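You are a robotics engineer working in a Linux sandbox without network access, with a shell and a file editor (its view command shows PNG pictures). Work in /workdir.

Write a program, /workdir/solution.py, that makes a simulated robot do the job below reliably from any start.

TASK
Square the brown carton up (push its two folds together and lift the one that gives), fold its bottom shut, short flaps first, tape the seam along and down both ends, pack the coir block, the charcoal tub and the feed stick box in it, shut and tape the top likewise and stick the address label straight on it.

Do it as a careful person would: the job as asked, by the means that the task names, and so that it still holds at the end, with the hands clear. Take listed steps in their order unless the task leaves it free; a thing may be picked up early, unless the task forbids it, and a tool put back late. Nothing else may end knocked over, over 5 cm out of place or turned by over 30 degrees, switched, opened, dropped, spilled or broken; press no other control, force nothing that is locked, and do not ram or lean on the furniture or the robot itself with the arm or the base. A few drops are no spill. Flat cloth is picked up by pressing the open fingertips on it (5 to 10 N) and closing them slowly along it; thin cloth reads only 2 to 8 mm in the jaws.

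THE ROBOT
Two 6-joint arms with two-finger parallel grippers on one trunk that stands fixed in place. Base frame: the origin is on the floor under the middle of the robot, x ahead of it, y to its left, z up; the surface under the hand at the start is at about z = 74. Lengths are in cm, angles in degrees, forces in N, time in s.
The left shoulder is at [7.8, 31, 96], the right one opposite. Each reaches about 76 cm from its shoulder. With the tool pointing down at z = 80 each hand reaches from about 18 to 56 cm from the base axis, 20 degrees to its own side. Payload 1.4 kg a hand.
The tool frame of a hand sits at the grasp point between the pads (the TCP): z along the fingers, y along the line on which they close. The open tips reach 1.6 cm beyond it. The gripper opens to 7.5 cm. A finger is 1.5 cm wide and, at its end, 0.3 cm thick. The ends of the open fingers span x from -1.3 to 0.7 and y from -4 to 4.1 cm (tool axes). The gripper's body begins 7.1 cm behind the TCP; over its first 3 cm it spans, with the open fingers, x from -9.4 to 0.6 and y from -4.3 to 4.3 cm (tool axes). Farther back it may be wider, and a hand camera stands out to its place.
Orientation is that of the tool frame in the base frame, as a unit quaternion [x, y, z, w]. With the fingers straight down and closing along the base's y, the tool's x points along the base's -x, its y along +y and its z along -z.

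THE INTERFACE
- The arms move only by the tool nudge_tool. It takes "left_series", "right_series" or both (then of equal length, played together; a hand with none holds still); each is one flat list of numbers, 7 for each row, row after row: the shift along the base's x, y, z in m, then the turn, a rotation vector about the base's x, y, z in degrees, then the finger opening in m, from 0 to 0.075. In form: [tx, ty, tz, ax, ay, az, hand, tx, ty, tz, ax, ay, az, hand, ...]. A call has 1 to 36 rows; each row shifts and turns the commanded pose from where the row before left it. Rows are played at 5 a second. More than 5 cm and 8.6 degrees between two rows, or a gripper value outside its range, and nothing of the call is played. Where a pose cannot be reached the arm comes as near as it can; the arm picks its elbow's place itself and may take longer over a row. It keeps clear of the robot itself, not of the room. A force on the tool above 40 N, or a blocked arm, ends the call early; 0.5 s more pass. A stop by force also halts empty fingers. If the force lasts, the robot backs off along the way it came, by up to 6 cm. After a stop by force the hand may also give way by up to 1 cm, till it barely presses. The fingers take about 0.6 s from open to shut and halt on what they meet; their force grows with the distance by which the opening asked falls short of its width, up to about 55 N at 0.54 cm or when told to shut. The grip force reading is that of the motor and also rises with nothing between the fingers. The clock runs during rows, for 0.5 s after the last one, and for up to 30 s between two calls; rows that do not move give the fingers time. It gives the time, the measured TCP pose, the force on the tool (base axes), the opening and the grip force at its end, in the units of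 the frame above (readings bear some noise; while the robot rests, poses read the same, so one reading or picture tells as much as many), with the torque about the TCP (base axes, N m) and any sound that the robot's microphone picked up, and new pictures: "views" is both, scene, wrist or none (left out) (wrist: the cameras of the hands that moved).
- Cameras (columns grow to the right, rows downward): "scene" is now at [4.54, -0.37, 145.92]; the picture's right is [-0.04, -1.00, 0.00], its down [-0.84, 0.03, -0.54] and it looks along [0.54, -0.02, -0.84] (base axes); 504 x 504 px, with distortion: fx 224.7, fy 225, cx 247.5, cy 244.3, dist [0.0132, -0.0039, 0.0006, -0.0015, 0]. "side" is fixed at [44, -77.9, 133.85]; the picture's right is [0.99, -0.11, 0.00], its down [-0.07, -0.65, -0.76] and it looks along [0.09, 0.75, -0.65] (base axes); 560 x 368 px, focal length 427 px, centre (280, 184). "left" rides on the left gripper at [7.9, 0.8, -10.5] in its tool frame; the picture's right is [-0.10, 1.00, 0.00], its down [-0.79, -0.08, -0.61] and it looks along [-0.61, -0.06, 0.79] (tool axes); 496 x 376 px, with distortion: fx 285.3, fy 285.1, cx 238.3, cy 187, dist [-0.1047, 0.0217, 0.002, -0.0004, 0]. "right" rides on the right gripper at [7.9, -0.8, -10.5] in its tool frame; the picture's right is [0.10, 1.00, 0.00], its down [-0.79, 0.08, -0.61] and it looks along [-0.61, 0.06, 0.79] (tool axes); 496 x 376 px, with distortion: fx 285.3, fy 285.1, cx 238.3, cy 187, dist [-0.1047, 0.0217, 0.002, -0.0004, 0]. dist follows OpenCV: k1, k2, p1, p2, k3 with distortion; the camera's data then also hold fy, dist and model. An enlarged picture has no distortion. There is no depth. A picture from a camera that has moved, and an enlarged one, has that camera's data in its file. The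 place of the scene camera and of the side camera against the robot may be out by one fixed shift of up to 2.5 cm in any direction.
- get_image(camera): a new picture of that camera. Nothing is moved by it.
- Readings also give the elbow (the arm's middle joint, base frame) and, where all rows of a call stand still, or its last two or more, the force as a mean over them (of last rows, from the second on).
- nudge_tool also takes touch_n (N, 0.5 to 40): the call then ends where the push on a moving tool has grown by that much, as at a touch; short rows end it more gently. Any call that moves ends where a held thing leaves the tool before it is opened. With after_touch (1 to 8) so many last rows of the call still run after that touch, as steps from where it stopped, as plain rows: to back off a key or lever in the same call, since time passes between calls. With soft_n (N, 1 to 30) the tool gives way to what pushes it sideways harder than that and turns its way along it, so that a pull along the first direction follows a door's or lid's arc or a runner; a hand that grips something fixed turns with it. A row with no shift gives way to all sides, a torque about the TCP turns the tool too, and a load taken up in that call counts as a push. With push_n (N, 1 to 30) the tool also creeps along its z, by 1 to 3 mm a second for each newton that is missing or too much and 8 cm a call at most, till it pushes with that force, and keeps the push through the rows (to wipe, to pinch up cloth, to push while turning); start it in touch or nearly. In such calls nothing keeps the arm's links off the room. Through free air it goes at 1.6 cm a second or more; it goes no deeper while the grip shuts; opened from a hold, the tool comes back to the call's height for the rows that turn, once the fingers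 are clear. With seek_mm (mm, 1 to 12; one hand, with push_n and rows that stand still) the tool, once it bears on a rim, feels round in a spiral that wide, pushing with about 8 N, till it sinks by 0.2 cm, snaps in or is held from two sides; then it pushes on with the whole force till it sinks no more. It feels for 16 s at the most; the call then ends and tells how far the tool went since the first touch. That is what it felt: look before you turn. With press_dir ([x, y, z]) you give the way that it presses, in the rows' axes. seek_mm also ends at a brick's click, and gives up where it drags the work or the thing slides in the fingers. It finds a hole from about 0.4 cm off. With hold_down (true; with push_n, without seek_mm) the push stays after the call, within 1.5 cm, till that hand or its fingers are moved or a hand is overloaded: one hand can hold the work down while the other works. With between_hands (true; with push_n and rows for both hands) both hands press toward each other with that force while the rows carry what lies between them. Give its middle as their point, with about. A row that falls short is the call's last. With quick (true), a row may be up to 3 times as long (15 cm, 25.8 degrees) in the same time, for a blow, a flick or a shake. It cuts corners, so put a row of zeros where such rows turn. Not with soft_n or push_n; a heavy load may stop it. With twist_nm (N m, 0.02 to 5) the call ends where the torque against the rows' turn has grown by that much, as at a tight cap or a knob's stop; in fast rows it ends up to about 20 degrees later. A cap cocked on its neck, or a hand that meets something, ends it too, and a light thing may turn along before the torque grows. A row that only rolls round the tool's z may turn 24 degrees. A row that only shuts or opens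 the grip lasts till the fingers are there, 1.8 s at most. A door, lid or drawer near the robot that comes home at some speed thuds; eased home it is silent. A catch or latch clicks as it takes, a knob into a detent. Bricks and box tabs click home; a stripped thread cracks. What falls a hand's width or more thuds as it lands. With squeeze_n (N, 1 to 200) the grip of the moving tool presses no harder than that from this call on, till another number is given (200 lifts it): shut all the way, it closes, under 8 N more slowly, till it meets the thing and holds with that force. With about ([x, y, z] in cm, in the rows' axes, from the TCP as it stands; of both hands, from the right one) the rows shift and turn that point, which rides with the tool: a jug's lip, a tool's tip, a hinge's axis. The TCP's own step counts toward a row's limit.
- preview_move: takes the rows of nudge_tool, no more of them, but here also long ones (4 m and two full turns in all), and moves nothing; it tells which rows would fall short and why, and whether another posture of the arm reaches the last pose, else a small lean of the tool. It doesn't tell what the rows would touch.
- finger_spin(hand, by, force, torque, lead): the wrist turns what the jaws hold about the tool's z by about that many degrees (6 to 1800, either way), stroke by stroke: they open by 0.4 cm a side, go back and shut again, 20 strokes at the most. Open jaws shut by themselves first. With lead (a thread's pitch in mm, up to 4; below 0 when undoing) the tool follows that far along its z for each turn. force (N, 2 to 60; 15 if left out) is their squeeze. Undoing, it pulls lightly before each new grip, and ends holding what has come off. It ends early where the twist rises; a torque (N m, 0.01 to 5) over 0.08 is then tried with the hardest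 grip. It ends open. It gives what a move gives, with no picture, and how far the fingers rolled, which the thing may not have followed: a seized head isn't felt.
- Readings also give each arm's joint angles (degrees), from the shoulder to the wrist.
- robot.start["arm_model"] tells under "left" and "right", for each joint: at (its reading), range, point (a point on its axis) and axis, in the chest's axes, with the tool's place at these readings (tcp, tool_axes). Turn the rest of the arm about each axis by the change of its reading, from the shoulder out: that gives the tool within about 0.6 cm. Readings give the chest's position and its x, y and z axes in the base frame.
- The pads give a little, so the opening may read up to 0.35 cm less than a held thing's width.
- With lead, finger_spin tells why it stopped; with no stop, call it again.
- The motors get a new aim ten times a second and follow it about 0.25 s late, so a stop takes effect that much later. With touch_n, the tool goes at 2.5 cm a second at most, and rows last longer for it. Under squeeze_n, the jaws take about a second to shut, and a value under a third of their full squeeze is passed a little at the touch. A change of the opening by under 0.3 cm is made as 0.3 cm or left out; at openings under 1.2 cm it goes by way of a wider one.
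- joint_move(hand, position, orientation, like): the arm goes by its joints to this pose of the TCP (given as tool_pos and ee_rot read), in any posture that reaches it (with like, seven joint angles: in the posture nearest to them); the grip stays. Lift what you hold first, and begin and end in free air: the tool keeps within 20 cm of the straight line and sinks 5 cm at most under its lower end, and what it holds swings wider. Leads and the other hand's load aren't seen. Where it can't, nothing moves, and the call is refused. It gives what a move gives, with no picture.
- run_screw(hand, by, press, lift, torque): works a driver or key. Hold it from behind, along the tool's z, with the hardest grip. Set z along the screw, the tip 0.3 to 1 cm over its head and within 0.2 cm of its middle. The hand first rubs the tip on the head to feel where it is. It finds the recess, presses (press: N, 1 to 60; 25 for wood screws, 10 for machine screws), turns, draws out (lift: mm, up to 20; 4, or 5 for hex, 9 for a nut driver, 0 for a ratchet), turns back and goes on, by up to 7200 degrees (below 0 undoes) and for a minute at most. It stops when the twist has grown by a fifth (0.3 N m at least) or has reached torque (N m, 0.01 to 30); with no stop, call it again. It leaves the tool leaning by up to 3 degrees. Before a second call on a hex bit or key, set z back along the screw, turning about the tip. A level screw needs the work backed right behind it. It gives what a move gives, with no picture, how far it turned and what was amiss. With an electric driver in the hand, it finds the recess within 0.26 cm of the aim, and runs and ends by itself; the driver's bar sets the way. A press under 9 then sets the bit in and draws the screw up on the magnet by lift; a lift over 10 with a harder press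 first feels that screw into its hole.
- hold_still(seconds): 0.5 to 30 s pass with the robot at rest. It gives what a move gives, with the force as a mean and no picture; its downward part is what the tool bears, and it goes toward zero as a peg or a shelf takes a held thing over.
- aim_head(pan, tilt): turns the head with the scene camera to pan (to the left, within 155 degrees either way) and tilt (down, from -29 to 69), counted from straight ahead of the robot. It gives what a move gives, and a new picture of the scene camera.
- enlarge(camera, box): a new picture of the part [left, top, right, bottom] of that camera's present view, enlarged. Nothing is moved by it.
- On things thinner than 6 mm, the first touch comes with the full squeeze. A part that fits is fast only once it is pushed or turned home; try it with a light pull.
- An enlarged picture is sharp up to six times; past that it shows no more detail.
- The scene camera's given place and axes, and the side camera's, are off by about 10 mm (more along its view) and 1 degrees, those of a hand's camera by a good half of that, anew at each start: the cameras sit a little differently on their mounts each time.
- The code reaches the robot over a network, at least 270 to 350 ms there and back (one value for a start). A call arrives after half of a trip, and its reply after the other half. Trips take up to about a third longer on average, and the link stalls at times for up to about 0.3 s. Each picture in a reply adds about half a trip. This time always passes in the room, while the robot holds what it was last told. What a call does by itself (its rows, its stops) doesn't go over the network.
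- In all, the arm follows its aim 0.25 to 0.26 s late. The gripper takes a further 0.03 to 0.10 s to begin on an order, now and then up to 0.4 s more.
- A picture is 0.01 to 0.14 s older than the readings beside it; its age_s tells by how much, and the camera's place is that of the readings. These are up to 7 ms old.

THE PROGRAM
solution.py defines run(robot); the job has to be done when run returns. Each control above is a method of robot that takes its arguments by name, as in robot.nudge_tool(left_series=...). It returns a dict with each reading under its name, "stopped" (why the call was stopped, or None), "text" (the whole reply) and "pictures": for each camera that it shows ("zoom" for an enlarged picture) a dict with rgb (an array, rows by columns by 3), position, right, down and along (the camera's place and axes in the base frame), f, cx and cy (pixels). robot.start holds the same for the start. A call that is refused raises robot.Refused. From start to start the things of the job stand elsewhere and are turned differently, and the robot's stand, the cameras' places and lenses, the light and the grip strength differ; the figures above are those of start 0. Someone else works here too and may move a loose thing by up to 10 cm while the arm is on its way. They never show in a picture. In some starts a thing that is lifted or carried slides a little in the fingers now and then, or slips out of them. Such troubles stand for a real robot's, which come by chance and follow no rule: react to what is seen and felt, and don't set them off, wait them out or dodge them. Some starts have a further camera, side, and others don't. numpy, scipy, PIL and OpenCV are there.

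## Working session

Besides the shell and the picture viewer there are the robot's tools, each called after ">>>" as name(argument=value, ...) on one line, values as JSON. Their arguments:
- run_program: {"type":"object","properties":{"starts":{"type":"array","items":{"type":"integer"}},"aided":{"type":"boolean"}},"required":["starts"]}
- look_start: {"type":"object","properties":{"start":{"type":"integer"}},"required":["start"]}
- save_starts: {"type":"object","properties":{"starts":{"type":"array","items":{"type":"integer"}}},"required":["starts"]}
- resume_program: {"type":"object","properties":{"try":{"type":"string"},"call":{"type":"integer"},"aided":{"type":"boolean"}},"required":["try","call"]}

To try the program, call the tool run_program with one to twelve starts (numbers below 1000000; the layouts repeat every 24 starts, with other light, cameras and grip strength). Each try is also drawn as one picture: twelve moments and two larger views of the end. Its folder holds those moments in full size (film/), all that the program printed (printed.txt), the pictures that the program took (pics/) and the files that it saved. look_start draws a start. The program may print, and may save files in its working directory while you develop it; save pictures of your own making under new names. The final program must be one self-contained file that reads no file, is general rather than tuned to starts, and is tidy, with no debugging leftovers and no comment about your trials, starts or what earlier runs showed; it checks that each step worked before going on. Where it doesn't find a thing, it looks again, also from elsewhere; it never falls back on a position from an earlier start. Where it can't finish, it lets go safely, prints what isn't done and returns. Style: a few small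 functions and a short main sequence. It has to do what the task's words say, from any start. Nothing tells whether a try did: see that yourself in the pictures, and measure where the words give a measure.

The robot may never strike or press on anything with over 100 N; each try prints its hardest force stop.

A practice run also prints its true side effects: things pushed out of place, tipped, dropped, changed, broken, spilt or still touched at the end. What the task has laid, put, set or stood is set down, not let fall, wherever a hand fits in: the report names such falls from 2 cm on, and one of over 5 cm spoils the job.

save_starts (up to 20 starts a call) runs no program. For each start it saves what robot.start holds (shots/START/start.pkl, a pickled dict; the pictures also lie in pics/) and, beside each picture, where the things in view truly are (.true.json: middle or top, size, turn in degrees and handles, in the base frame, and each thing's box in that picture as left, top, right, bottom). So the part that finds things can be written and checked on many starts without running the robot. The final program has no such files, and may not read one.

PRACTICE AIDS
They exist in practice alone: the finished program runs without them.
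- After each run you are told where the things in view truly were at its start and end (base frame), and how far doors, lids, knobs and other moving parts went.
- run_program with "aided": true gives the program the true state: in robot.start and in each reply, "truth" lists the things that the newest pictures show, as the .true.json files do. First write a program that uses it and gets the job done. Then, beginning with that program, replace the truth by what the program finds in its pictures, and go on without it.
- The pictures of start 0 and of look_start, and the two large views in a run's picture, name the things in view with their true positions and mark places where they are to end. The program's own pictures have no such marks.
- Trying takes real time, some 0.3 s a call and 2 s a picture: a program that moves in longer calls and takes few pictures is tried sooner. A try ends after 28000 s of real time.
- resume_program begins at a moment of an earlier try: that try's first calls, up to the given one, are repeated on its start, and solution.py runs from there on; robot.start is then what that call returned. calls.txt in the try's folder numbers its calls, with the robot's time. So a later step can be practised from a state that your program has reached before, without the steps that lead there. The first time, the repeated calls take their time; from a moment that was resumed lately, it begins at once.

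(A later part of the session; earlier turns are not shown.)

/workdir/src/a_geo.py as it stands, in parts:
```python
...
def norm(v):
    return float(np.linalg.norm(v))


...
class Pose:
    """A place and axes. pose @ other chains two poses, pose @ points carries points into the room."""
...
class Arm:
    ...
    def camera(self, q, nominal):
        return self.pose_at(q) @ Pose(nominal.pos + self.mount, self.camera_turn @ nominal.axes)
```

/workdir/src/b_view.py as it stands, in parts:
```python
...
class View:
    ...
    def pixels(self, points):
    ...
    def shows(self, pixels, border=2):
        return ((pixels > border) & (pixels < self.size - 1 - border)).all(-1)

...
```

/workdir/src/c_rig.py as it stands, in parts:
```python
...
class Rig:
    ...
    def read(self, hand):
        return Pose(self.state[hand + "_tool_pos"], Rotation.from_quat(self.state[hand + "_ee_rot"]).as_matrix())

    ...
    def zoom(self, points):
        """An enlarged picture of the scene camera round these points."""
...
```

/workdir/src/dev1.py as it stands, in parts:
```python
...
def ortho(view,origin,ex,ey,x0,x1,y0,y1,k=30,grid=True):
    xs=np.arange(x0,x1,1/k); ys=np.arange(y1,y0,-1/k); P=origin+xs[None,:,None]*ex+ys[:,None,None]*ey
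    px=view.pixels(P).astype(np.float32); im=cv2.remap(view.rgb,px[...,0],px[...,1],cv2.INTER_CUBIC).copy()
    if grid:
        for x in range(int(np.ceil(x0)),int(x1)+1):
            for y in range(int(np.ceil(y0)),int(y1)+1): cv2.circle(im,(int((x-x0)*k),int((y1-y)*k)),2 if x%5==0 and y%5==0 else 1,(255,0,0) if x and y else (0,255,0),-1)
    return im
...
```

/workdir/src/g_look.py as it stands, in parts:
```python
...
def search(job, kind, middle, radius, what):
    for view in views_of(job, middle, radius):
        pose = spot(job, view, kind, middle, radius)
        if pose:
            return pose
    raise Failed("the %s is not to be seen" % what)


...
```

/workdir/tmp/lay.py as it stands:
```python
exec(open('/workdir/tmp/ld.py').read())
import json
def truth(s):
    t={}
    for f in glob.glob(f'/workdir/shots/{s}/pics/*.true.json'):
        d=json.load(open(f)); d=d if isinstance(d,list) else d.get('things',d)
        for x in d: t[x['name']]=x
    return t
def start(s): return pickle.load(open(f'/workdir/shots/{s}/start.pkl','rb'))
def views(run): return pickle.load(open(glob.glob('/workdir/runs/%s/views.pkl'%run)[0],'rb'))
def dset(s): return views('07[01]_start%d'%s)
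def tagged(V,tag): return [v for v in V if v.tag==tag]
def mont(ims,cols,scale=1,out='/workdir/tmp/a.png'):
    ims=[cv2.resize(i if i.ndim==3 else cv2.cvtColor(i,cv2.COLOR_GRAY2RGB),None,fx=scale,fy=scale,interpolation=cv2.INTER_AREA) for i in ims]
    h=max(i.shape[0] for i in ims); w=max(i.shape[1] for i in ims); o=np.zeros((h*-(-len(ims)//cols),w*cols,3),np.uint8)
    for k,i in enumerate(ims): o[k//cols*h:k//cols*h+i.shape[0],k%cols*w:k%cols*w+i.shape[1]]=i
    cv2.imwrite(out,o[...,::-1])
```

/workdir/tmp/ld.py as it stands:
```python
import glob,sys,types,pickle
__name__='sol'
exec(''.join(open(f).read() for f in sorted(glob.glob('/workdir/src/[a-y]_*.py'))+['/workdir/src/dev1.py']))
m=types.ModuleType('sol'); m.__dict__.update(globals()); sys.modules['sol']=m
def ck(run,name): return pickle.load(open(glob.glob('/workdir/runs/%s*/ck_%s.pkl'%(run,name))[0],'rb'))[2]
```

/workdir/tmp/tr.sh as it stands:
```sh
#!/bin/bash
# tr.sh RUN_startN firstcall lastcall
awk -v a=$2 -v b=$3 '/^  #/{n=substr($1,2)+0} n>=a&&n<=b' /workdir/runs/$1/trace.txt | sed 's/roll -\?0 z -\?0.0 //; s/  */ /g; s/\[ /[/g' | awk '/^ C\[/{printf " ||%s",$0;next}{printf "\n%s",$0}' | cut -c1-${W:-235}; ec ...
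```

View /workdir/tmp/a.png

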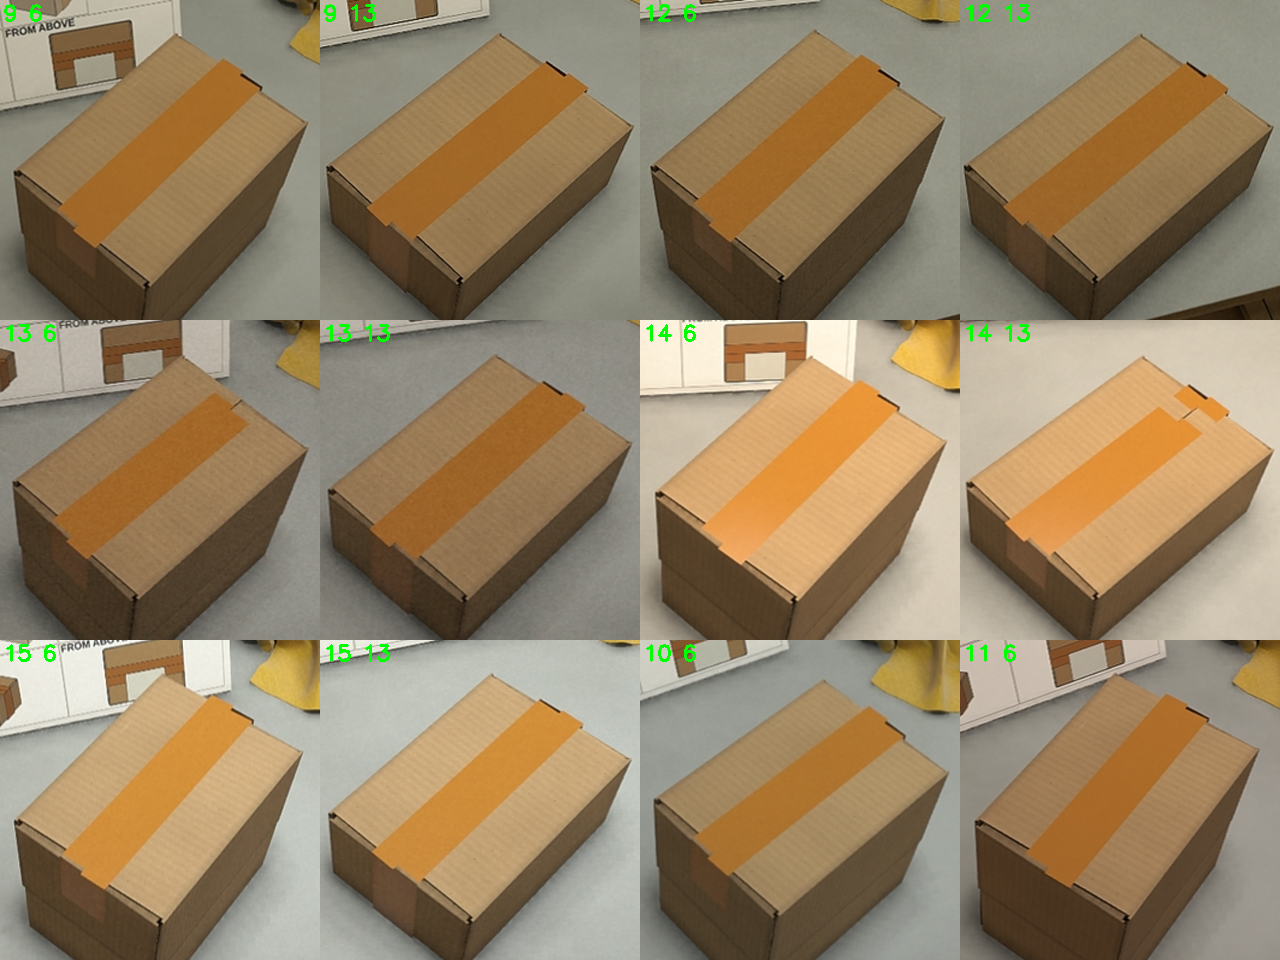

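```bash
cd /workdir; cat > tmp/pv.py <<'EOF'
exec(open('/workdir/tmp/lay.py').read())
ims=[]
for r in sys.argv[1:]:
    V=views(r); j=ck(r,0); P=j.space.things['poster'][0][0]@Pose((-10,0,-12))
    best=max([v for v in V if v.source=='scene' and v.tag[0]=='0' or v.source!='scene'],key=lambda v:v.focal[0]/norm(P.pos-v.camera.pos)*v.shows(v.pixels(P@np.array([(0,y,z) for y in(-18,18) for z in(1,24)]))).all())
    ims.append(ortho(best,P.pos,-P.axes[:,1],P.axes[:,2],-28,28,-2,30,11,False)); print(best.source,best.tag)
mont(ims,2,1)
EOF
python tmp/pv.py 074_start{9,13,14,15}; ls tmp/*.png pics | head -30
```

```text
left 15 confirm:1116 look.
left 15 confirm:1116 look.
left 15 confirm:1116 look.
left 15 confirm:1116 look.
tmp/015_start1.png
tmp/015_start15.png
tmp/a.png
tmp/b.png

pics:
```

View /workdir/tmp/a.png

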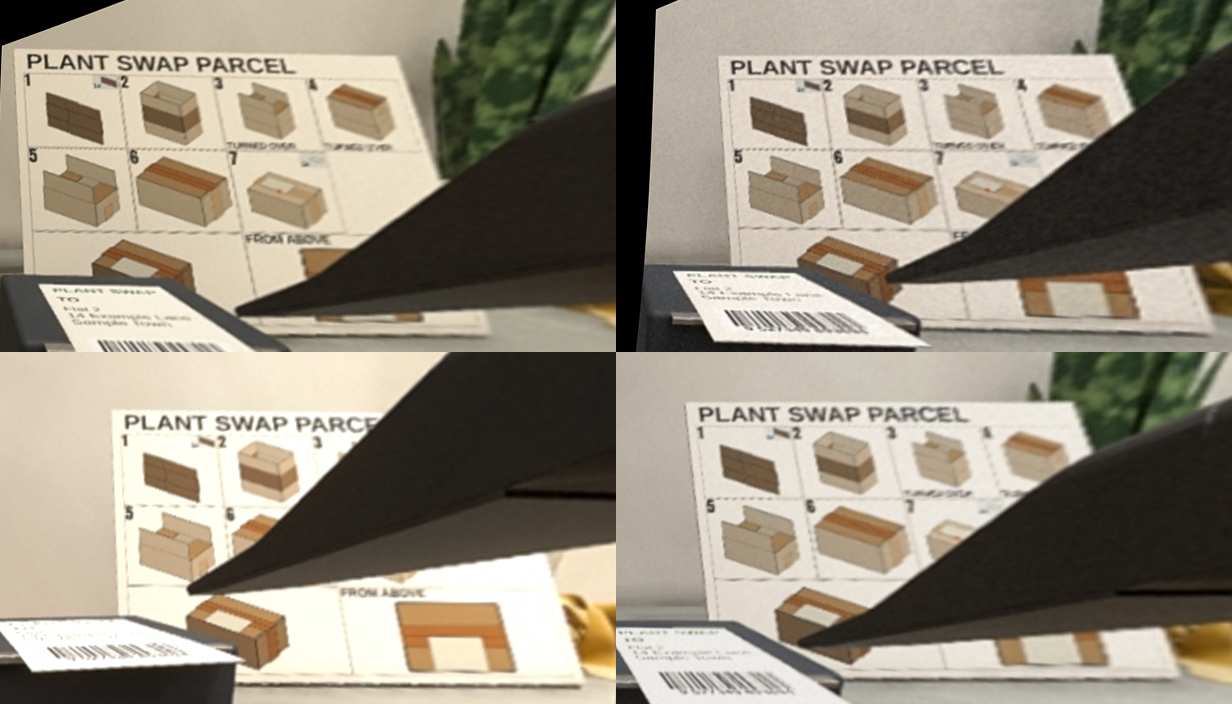

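```bash
cd /workdir; cp tmp/e.py tmp/e_keep.py; cat >> tmp/e.py <<'EOF'
def extra(job):
    P=job.space.things['poster'][0][0]@Pose((-10,0,-12))
    for y,z,r in((0,13,21),(9,5,9),(-9,5,9),(-2,13,6),(10,13,9),(-10,21,9)):
        job.rig.zoom(P@np.array([(0,y+a*r,z+b*r*.6) for a in(-1,1) for b in(-1,1)]))
EOF
./m 1-0 074_start14; cp tmp/e_keep.py tmp/e.py
```

```text
resume 074_start14 call 40
```

>>> resume_program(try="074_start14", call=40, aided=true)

```text
start 14: the program ran to its end; ended at 140 s after 6 calls; force stops 0; side effects: none; picture: runs/075_start14/film.png
truly, at the start (base frame, cm): brown carton middle [38.9, -15.9, 74.2], turned -70.0 degrees; coir block middle [31.7, 2.8, 75.8], turned 160.0 degrees; brown carton inside top [34.7, -17.4, 81.8], turned -70.0 degrees; charcoal tub middle [32.5, 16.0, 76.8], turned 10.0 degrees; feed stick box middle [45.1, 11.5, 75.5], turned -94.0 degrees; address label middle [57.8, 9.7, 81.5], turned -88.0 degrees; brown carton left wall middle [37.7, -12.6, 74.8], turned to 2.0 degrees (shut 90.0, open 0.0); brown carton left bottom flap middle [29.7, -15.5, 74.8], turned to 0.0 degrees (shut 90.0, open 0.0); brown carton front bottom flap middle [30.6, -18.9, 74.2], turned to 0.0 degrees (shut 90.0, open 0.0); brown carton left top flap middle [45.7, -9.7, 74.8], turned to 0.0 degrees (shut 90.0, open 0.0); brown carton front top flap middle [47.2, -12.8, 74.2], turned to 0.0 degrees (shut 90.0, open 0.0); brown carton back wall middle [44.0, -30.0, 75.1], turned to 178.0 degrees (shut 90.0, open 0.0); brown carton back bottom flap middle [35.7, -33.0, 75.1], turned to 0.0 degrees (shut 90.0, open 0.0); brown carton back top flap middle [52.4, -26.9, 75.1], turned to 0.0 degrees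 (shut 90.0, open 0.0); label feeder middle [60.4, 9.8, 77.7], turned -88.0 degrees; green tape gun middle [45.3, -52.0, 76.9], turned 8.0 degrees
truly, at the end (base frame, cm): brown carton middle [38.9, -15.9, 74.2], turned -70.0 degrees; coir block middle [31.7, 2.8, 75.8], turned 160.0 degrees; brown carton inside top [34.7, -17.4, 81.8], turned -70.0 degrees; charcoal tub middle [32.5, 16.0, 76.8], turned 10.0 degrees; feed stick box middle [45.1, 11.5, 75.5], turned -94.0 degrees; address label middle [57.8, 9.7, 81.5], turned -88.0 degrees; green tape gun middle [45.3, -52.0, 76.9], turned 8.0 degrees; brown carton right bottom flap middle [37.3, -36.2, 74.4], turned to -0.0 degrees (shut 90.0, open 0.0); brown carton back bottom flap middle [35.7, -33.0, 75.1], turned to 0.0 degrees (shut 90.0, open 0.0)
truly, parts that move: brown carton left wall turns from 90 (shut) to 0 (open) degrees: 2 at the start, 2 to 2 on the way, 2 at the end; brown carton left bottom flap turns from 90 (shut) to 0 (open) degrees: 0 at the start, 0 to 0 on the way, 0 at the end; brown carton front bottom flap turns from 90 (shut) to 0 (open) degrees: 0 at the start, 0 to 0 on the way, 0 at the end; brown carton left top flap turns from 90 (shut) to 0 (open) degrees: 0 at the start, 0 to 0 on the way, 0 at the end; brown carton front top flap turns from 90 (shut) to 0 (open) degrees: 0 at the start, 0 to 0 on the way, 0 at the end; brown carton back wall turns from 90 (shut) to 0 (open) degrees: 178 at the start, 178 to 178 on the way, 178 at the end; brown carton back bottom flap turns from 90 (shut) to 0 (open) degrees: 0 at the start, 0 to 0 on the way, 0 at the end; brown carton back top flap turns from 90 (shut) to 0 (open) degrees: 0 at the start, 0 to 0 on the way, 0 at the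 end
step -1 ok troubles 0 real 4
```

```bash
cd /workdir; cat > tmp/x.py <<'EOF'
exec(open('/workdir/tmp/lay.py').read())
V=views('075_start14'); mont([V[k].rgb for k in(0,1,2,3)],2,1.25)
EOF
python tmp/x.py
```

```text
(no output)
```

View /workdir/tmp/a.png

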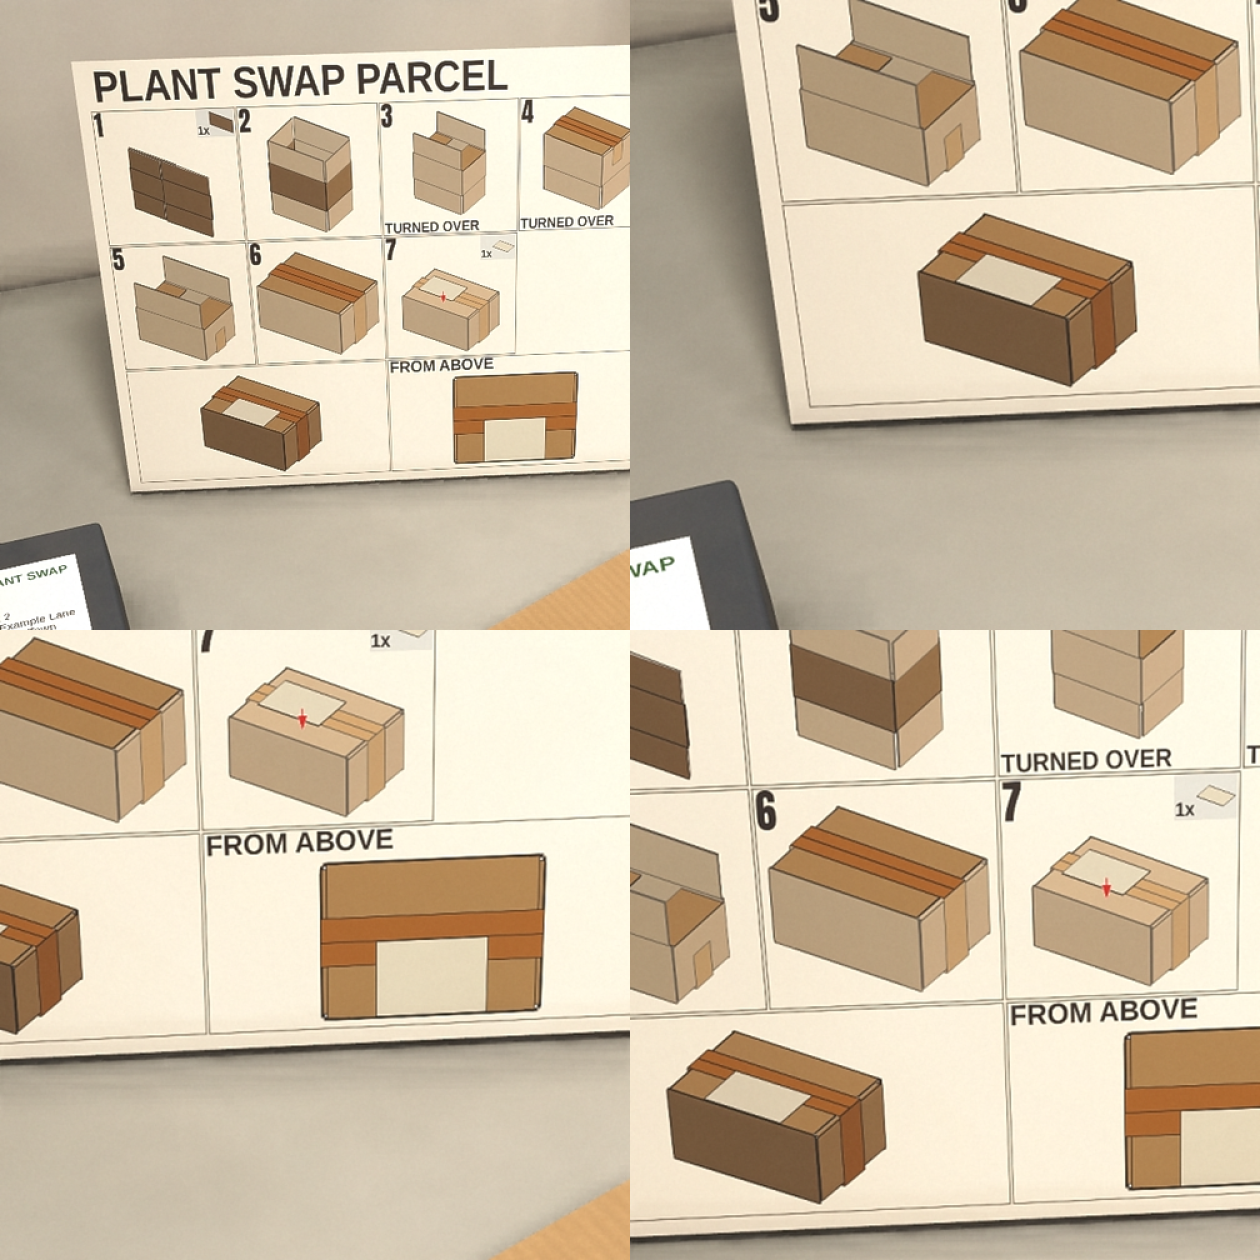

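```bash
cd /workdir; grep -il goal shots/0/pics/*.json shots/0/*.json 2>/dev/null | head -3; for a in "13 1" "14 2" "12 1" "11 1"; do set -- $a; echo "== $1/$2"; python - <<EOF
import re
L=open('runs/074_start$1/trace.txt').read().split('\n')
idx=[i for i,l in enumerate(L) if 'hold_flaps' in l and 'trav' in l]
idx=[i for k,i in enumerate(idx) if k==0 or i-idx[k-1]>20]
i=idx[$2-1]
for a,b in zip(L[i:i+80],L[i+1:i+81]):
    if re.search('tape_first|tape_last|cut_tape',a):
        m=re.search(r'C\[([^\]]*)\] roll (\S+)',b)
        print(re.sub(r' +',' ',re.sub(r':\d+ roll\. R| w2\.\d+|heard: |tape_','',a))[:120], m and re.sub(' +',' ',m.group(1))+' r'+m.group(2))
EOF
done 2>&1 | grep -v 'last_end\|cut_' | cut -c1-140
```

```text
== 13/1
 #249 t816 first_end tip[ 54.5 -40.2 105. ] lag[ 1.2 -1.7 -0.5] F[ 2. -4. -6.] [rip]  41.9 -20.7 28.7 90.  r-0
 #250 t817 first_end tip[ 54.5 -40.3 105.7] lag[ 0.9 -1.4 -0.6] F[ 1. -2. -6.]  41.9 -20.7 28.7 90.  r-0
 #251 t819 first_end tip[ 54.5 -40.3 106.4] lag[ 0.9 -1.4 -0.7] F[ 3. -3. -5.]  41.9 -20.7 28.7 90.  r-0
 #252 t820 first_end tip[ 54.5 -40.3 107.1] lag[ 0.9 -1.4 -0.7] F[ 2. -4. -5.]  41.9 -20.7 28.7 90.  r-0
 #253 t822 first_end tip[ 53.7 -39.2 107.8] lag[ 0.2 -0.3 -0.7] F[ 0. -0. -4.]  41.9 -20.7 28.7 90.  r-0
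 #254 t828 first_end tip[ 45. -22.7 111.9] lag[1. 0.1 2.9] F[ 2. -2. 9.] [snap, rip, rip, rip]  41.9 -20.7 28.6 90.  r-0
== 14/2
 #559 t1817 first_end tip[ 54.6 -41.2 97.9] lag[ 0.9 -1.6 -0.1] F[ 3. -3. -5.] [rip]  42.4 -21.4 26.6 270.  r-0
 #560 t1819 first_end tip[ 54.7 -41.4 98.5] lag[ 0.7 -1.3 -0.3] F[ 2. -2. -6.]  42.4 -21.4 26.6 270.  r-0
 #561 t1820 first_end tip[ 54.6 -41.4 99.3] lag[ 0.6 -1.3 -0.2] F[ 2. -2. -6.]  42.4 -21.4 26.6 270.  r-0
 #562 t1822 first_end tip[ 54.6 -41.3 100. ] lag[ 0.6 -1.3 -0.2] F[ 1. -2. -6.]  42.4 -21.4 26.6 270.  r-0
 #563 t1823 first_end tip[ 54. -40.5 100.6] lag[-0. -0.5 -0.3] F[ 1. -2. -4.] [rip]  42.4 -21.4 26.6 270.  r-0
 #564 t1830 first_end tip[ 45.5 -23.6 104.1] lag[0.7 0.1 2.6] F[ 2. -2. 7.] [snap, rip, rip]  42.4 -21.4 26.6 270.  r-0
== 12/1
 #244 t795 first_end tip[ 55.5 -37.4 104.9] lag[ 1.5 -1.9 -0.7] F[ 3. -5. -6.] [rip]  41.7 -18.8 30.8 90.  r-0
 #245 t797 first_end tip[ 55.5 -37.5 105.7] lag[ 1.3 -1.6 -0.6] F[ 2. -4. -5.] [rip]  41.7 -18.8 30.8 90.  r-0
 #246 t798 first_end tip[ 55.5 -37.5 106.4] lag[ 1.3 -1.6 -0.6] F[ 2. -3. -6.]  41.7 -18.8 30.8 90.  r-0
 #247 t800 first_end tip[ 55.5 -37.5 107.2] lag[ 1.3 -1.7 -0.6] F[ 3. -3. -5.]  41.7 -18.8 30.8 90.  r-0
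 #248 t801 first_end tip[ 54.4 -36.2 107.7] lag[ 0.2 -0.3 -0.8] F[-3. 2. -6.] [rip]  41.7 -18.8 30.7 90.  r-0
 #249 t808 first_end tip[ 44.8 -20. 111.3] lag[0.8 0.2 2.3] F[ 1. -2. 8.] [rip, rip, rip, rip]  41.7 -18.8 30.7 90.  r-0
== 11/1
 #238 t812 first_end tip[ 51.9 -45. 104.8] lag[ 1. -2. -0.7] F[ 1. -5. -6.] [rip]  41.7 -24.1 21.1 90.  r-0
 #239 t814 first_end tip[ 51.9 -45.1 105.6] lag[ 0.8 -1.7 -0.7] F[ 2. -4. -6.]  41.7 -24.1 21.1 90.  r-0
 #240 t816 first_end tip[ 51.9 -45.1 106.3] lag[ 0.9 -1.7 -0.7] F[ 1. -4. -6.]  41.7 -24.1 21.1 90.  r-0
 #241 t817 first_end tip[ 51.9 -45.1 107. ] lag[ 0.9 -1.8 -0.7] F[ 2. -5. -7.]  41.7 -24.1 21.1 90.  r-0
 #242 t818 first_end tip[ 51.8 -44.9 108. ] lag[ 0.8 -1.5 -0.5] F[ 2. -4. -3.] [rip]  41.7 -24.1 21.1 90.  r-0
 #243 t820 first_end tip[ 51.3 -43.8 108.2] lag[ 0.2 -0.5 -1. ] F[-1. -0. -5.]  41.7 -24.1 21.1 90.  r-0
 #244 t826 first_end tip[ 44.3 -26.3 111.6] lag[ 0.7 -0. 1.9] F[ 2. -1. 6.] [rip, rip, rip]  41.7 -24.1 21.1 90.  r-0
```

```bash
cd /workdir; cat > tmp/snd.py <<'EOF'
import re,sys
for r in sys.argv[1:]:
    L=open('/workdir/runs/%s/trace.txt'%r).read().split('\n'); o=''; last=''
    for a in L:
        m=re.search('(tape_first|tape_last|cut_tape)',a)
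        if m and a.startswith('  #'):
            k=m.group(1)
            if k!=last: o+=('\n%s '%r if k=='tape_first' else ' | ')
            last=k; h=re.search(r'heard: ([^\]]*)',a); o+=(''.join(x.strip()[0].upper() if x.strip()[0]=='s' else x.strip()[0] for x in h.group(1).split(',')) if h else '.')+' '
    print(o[1:])
EOF
python tmp/snd.py 074_start{9,10,11,12,13,14,15} 073_start{0,3,4,5,7}; W=170 tmp/tr.sh 074_start11 249 262 | sed 's/ang.*//; s/w2.1.//'
```

```text
074_start9 r . . r . rrr  | rrrr . r . . rr  | S . 
074_start9 r . . r r rrr  | rrrr . r . . r  | S . 
074_start10 r . . . r . rrrr  | rrrr . . . . . rr  | S . 
074_start11 r . . . r . rrr  | rrrr . r . . .  | S . 
074_start12 r r . . r rrrr  | rrrr r . . . r  | S . 
074_start12 rSrSr r . . r . rrrr  | rrrr r . . r  | S . 
074_start13 r . . . . Srrr  | rrrrr . . r . . r  | S . 
074_start13 r . . . . rrr  | rrrr . r . . . r  | S . 
074_start14 r . . . r . rrr  | rrrr . r . . . .  | S . 
074_start14 r . . . r Srr  | rrrrr . r . . rr  | S . 
074_start15 r . . . r rrrr  | rrrr . r . . r  | S . 
074_start15 rSr . . . r . rr  | rrrr . r . . rr  | S . 
073_start0 r . . . . . . r . . . r . S  | rrr . . Sr . r  | rS . 
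073_start3 r . . . r . rrr  | rrrr . r . . . .  | S . 
073_start4 r . . . r . rrr  | rrrr . . . r rr  | S . 
073_start5 r . . . . r rrr  | rrrr r . . . .  | S . 
073_start7 r . . . r rrr  | rrrr . r . . r  | S . 

 #249 t850 tape_last_end:1895 roll. R tip[36.3 -5.2 108.9] lag[-0. -0.4 -0.3] F[1. -1. 1.]  [heard: rip, rip, rip, rip] || C[41.6 -24.1 21. 89.9] roll 0 z -0.1 
 #250 t852 tape_last_end:1898 roll. R tip[36.1 -4.6 108.8] lag[0. -0.4 -0.4] F[-1. -2. -1.]  || C[41.6 -24.1 21. 89.9] roll 0 z -0.1 
 #251 t853 tape_last_end:1898 roll. R tip[35.9 -3.9 108.9] lag[0.1 -0.3 -0.3] F[1. -0. 2.]  [heard: rip] || C[41.6 -24.1 21. 89.9] roll 0 z -0.1 
 #252 t854 tape_last_end:1898 roll. R tip[35.7 -3.3 108.8] lag[0.2 -0.4 -0.4] F[-1. -3. -0.]  || C[41.6 -24.1 21. 89.9] roll 0 z -0.1 
 #253 t856 tape_last_end:1898 roll. R tip[35.3 -2.1 108.4] lag[-0. 0.1 -0.8] F[-0. -0. -5.]  || C[41.6 -24.1 21. 89.9] roll 0 z -0.1 
 #254 t859 tape_last_end:1901 roll. R tip[35.5 -3.1 102.7] lag[-0.1 0.9 -0.7] F[-2. 2. -2.]  || C[45. -25. 38.1 89.8] roll 0 z -0.1 
 #255 t862 cut_tape:1909 roll. R tip[36.5 -5.4 104.4] lag[-0.2 1.2 -0.7] F[-2. 5. -3.]  [heard: snap] || C[45.2 -25.1 39. 89.9] roll 0 z -0.1 
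 #256 t865 cut_tape:1912 roll. R tip[34.9 -1. 112.9] lag[-0. 0.2 -1. ] F[0. -0. -5.]  || C[45.2 -25.1 39. 89.9] roll 0 z -0.1 
 #257 t868 lift_off:1949 move. L tip[44.4 -15.5 101.5] lag[0.2 0. -0.3] F[-2. 1. -3.] w0.00 || C[45.2 -25.1 39.2 89.9] roll 0 z -0.1 
 #258 t875 tape_seam:1967 park. L tip[23.8 41.5 97.7] lag[0.2 -0.1 0. ] F[4. 0. 1.] w0.00 || C[45.2 -25.1 39.3 89.9] roll 0 z -0.1 
 #259 t884 leave_gun:1810 trav. R tip[52. -56.5 103.1] lag[-0.9 0. -1.2] F[-1. 1. -4.]  || C[45.2 -25.1 39.2 90. ] roll 0 z -0.1 
 #260 t890 leave_gun:1810 trav. R tip[34.4 -67.6 78.7] lag[-0.5 -0.3 -0.3] F[-3. 6. -4.]  || C[45.2 -25.1 39.4 90. ] roll 0 z -0.1 
 #261 t893 leave_gun:1811 feel. R tip[35.2 -67.4 75.2] lag[0.2 -0.2 -0.1] F[1. -1. -0.]  || C[45.2 -25.1 39.4 90. ] roll 0 z -0.1 
 #262 t895 leave_gun:1812 set_. R tip[35.1 -67.3 75.1] lag[0.1 -0. -0.1] F[2. -2. -1.] w4.98 || C[45.2 -25.1 39.4 90. ] roll 0 z -0.1 
```

```bash
cd /workdir; ls; wc -l src/*.py
```

```text
b.py
m
old
pics
runs
shots
solution.py
src
start0
tmp
   205 src/a_geo.py
   118 src/b_view.py
   120 src/b_wshape.py
   132 src/c_rig.py
   122 src/d_cal.py
    94 src/dev1.py
   171 src/e_plan.py
    67 src/f_carton.py
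    39 src/g_a_things.py
    71 src/g_job.py
   155 src/g_look.py
   135 src/g_see.py
   174 src/h_square.py
    36 src/harness.py
   141 src/i_turn.py
   128 src/j_flaps.py
   196 src/k_tape.py
   137 src/l_pack.py
    68 src/m_label.py
    52 src/y_main.py
  2361 total
```

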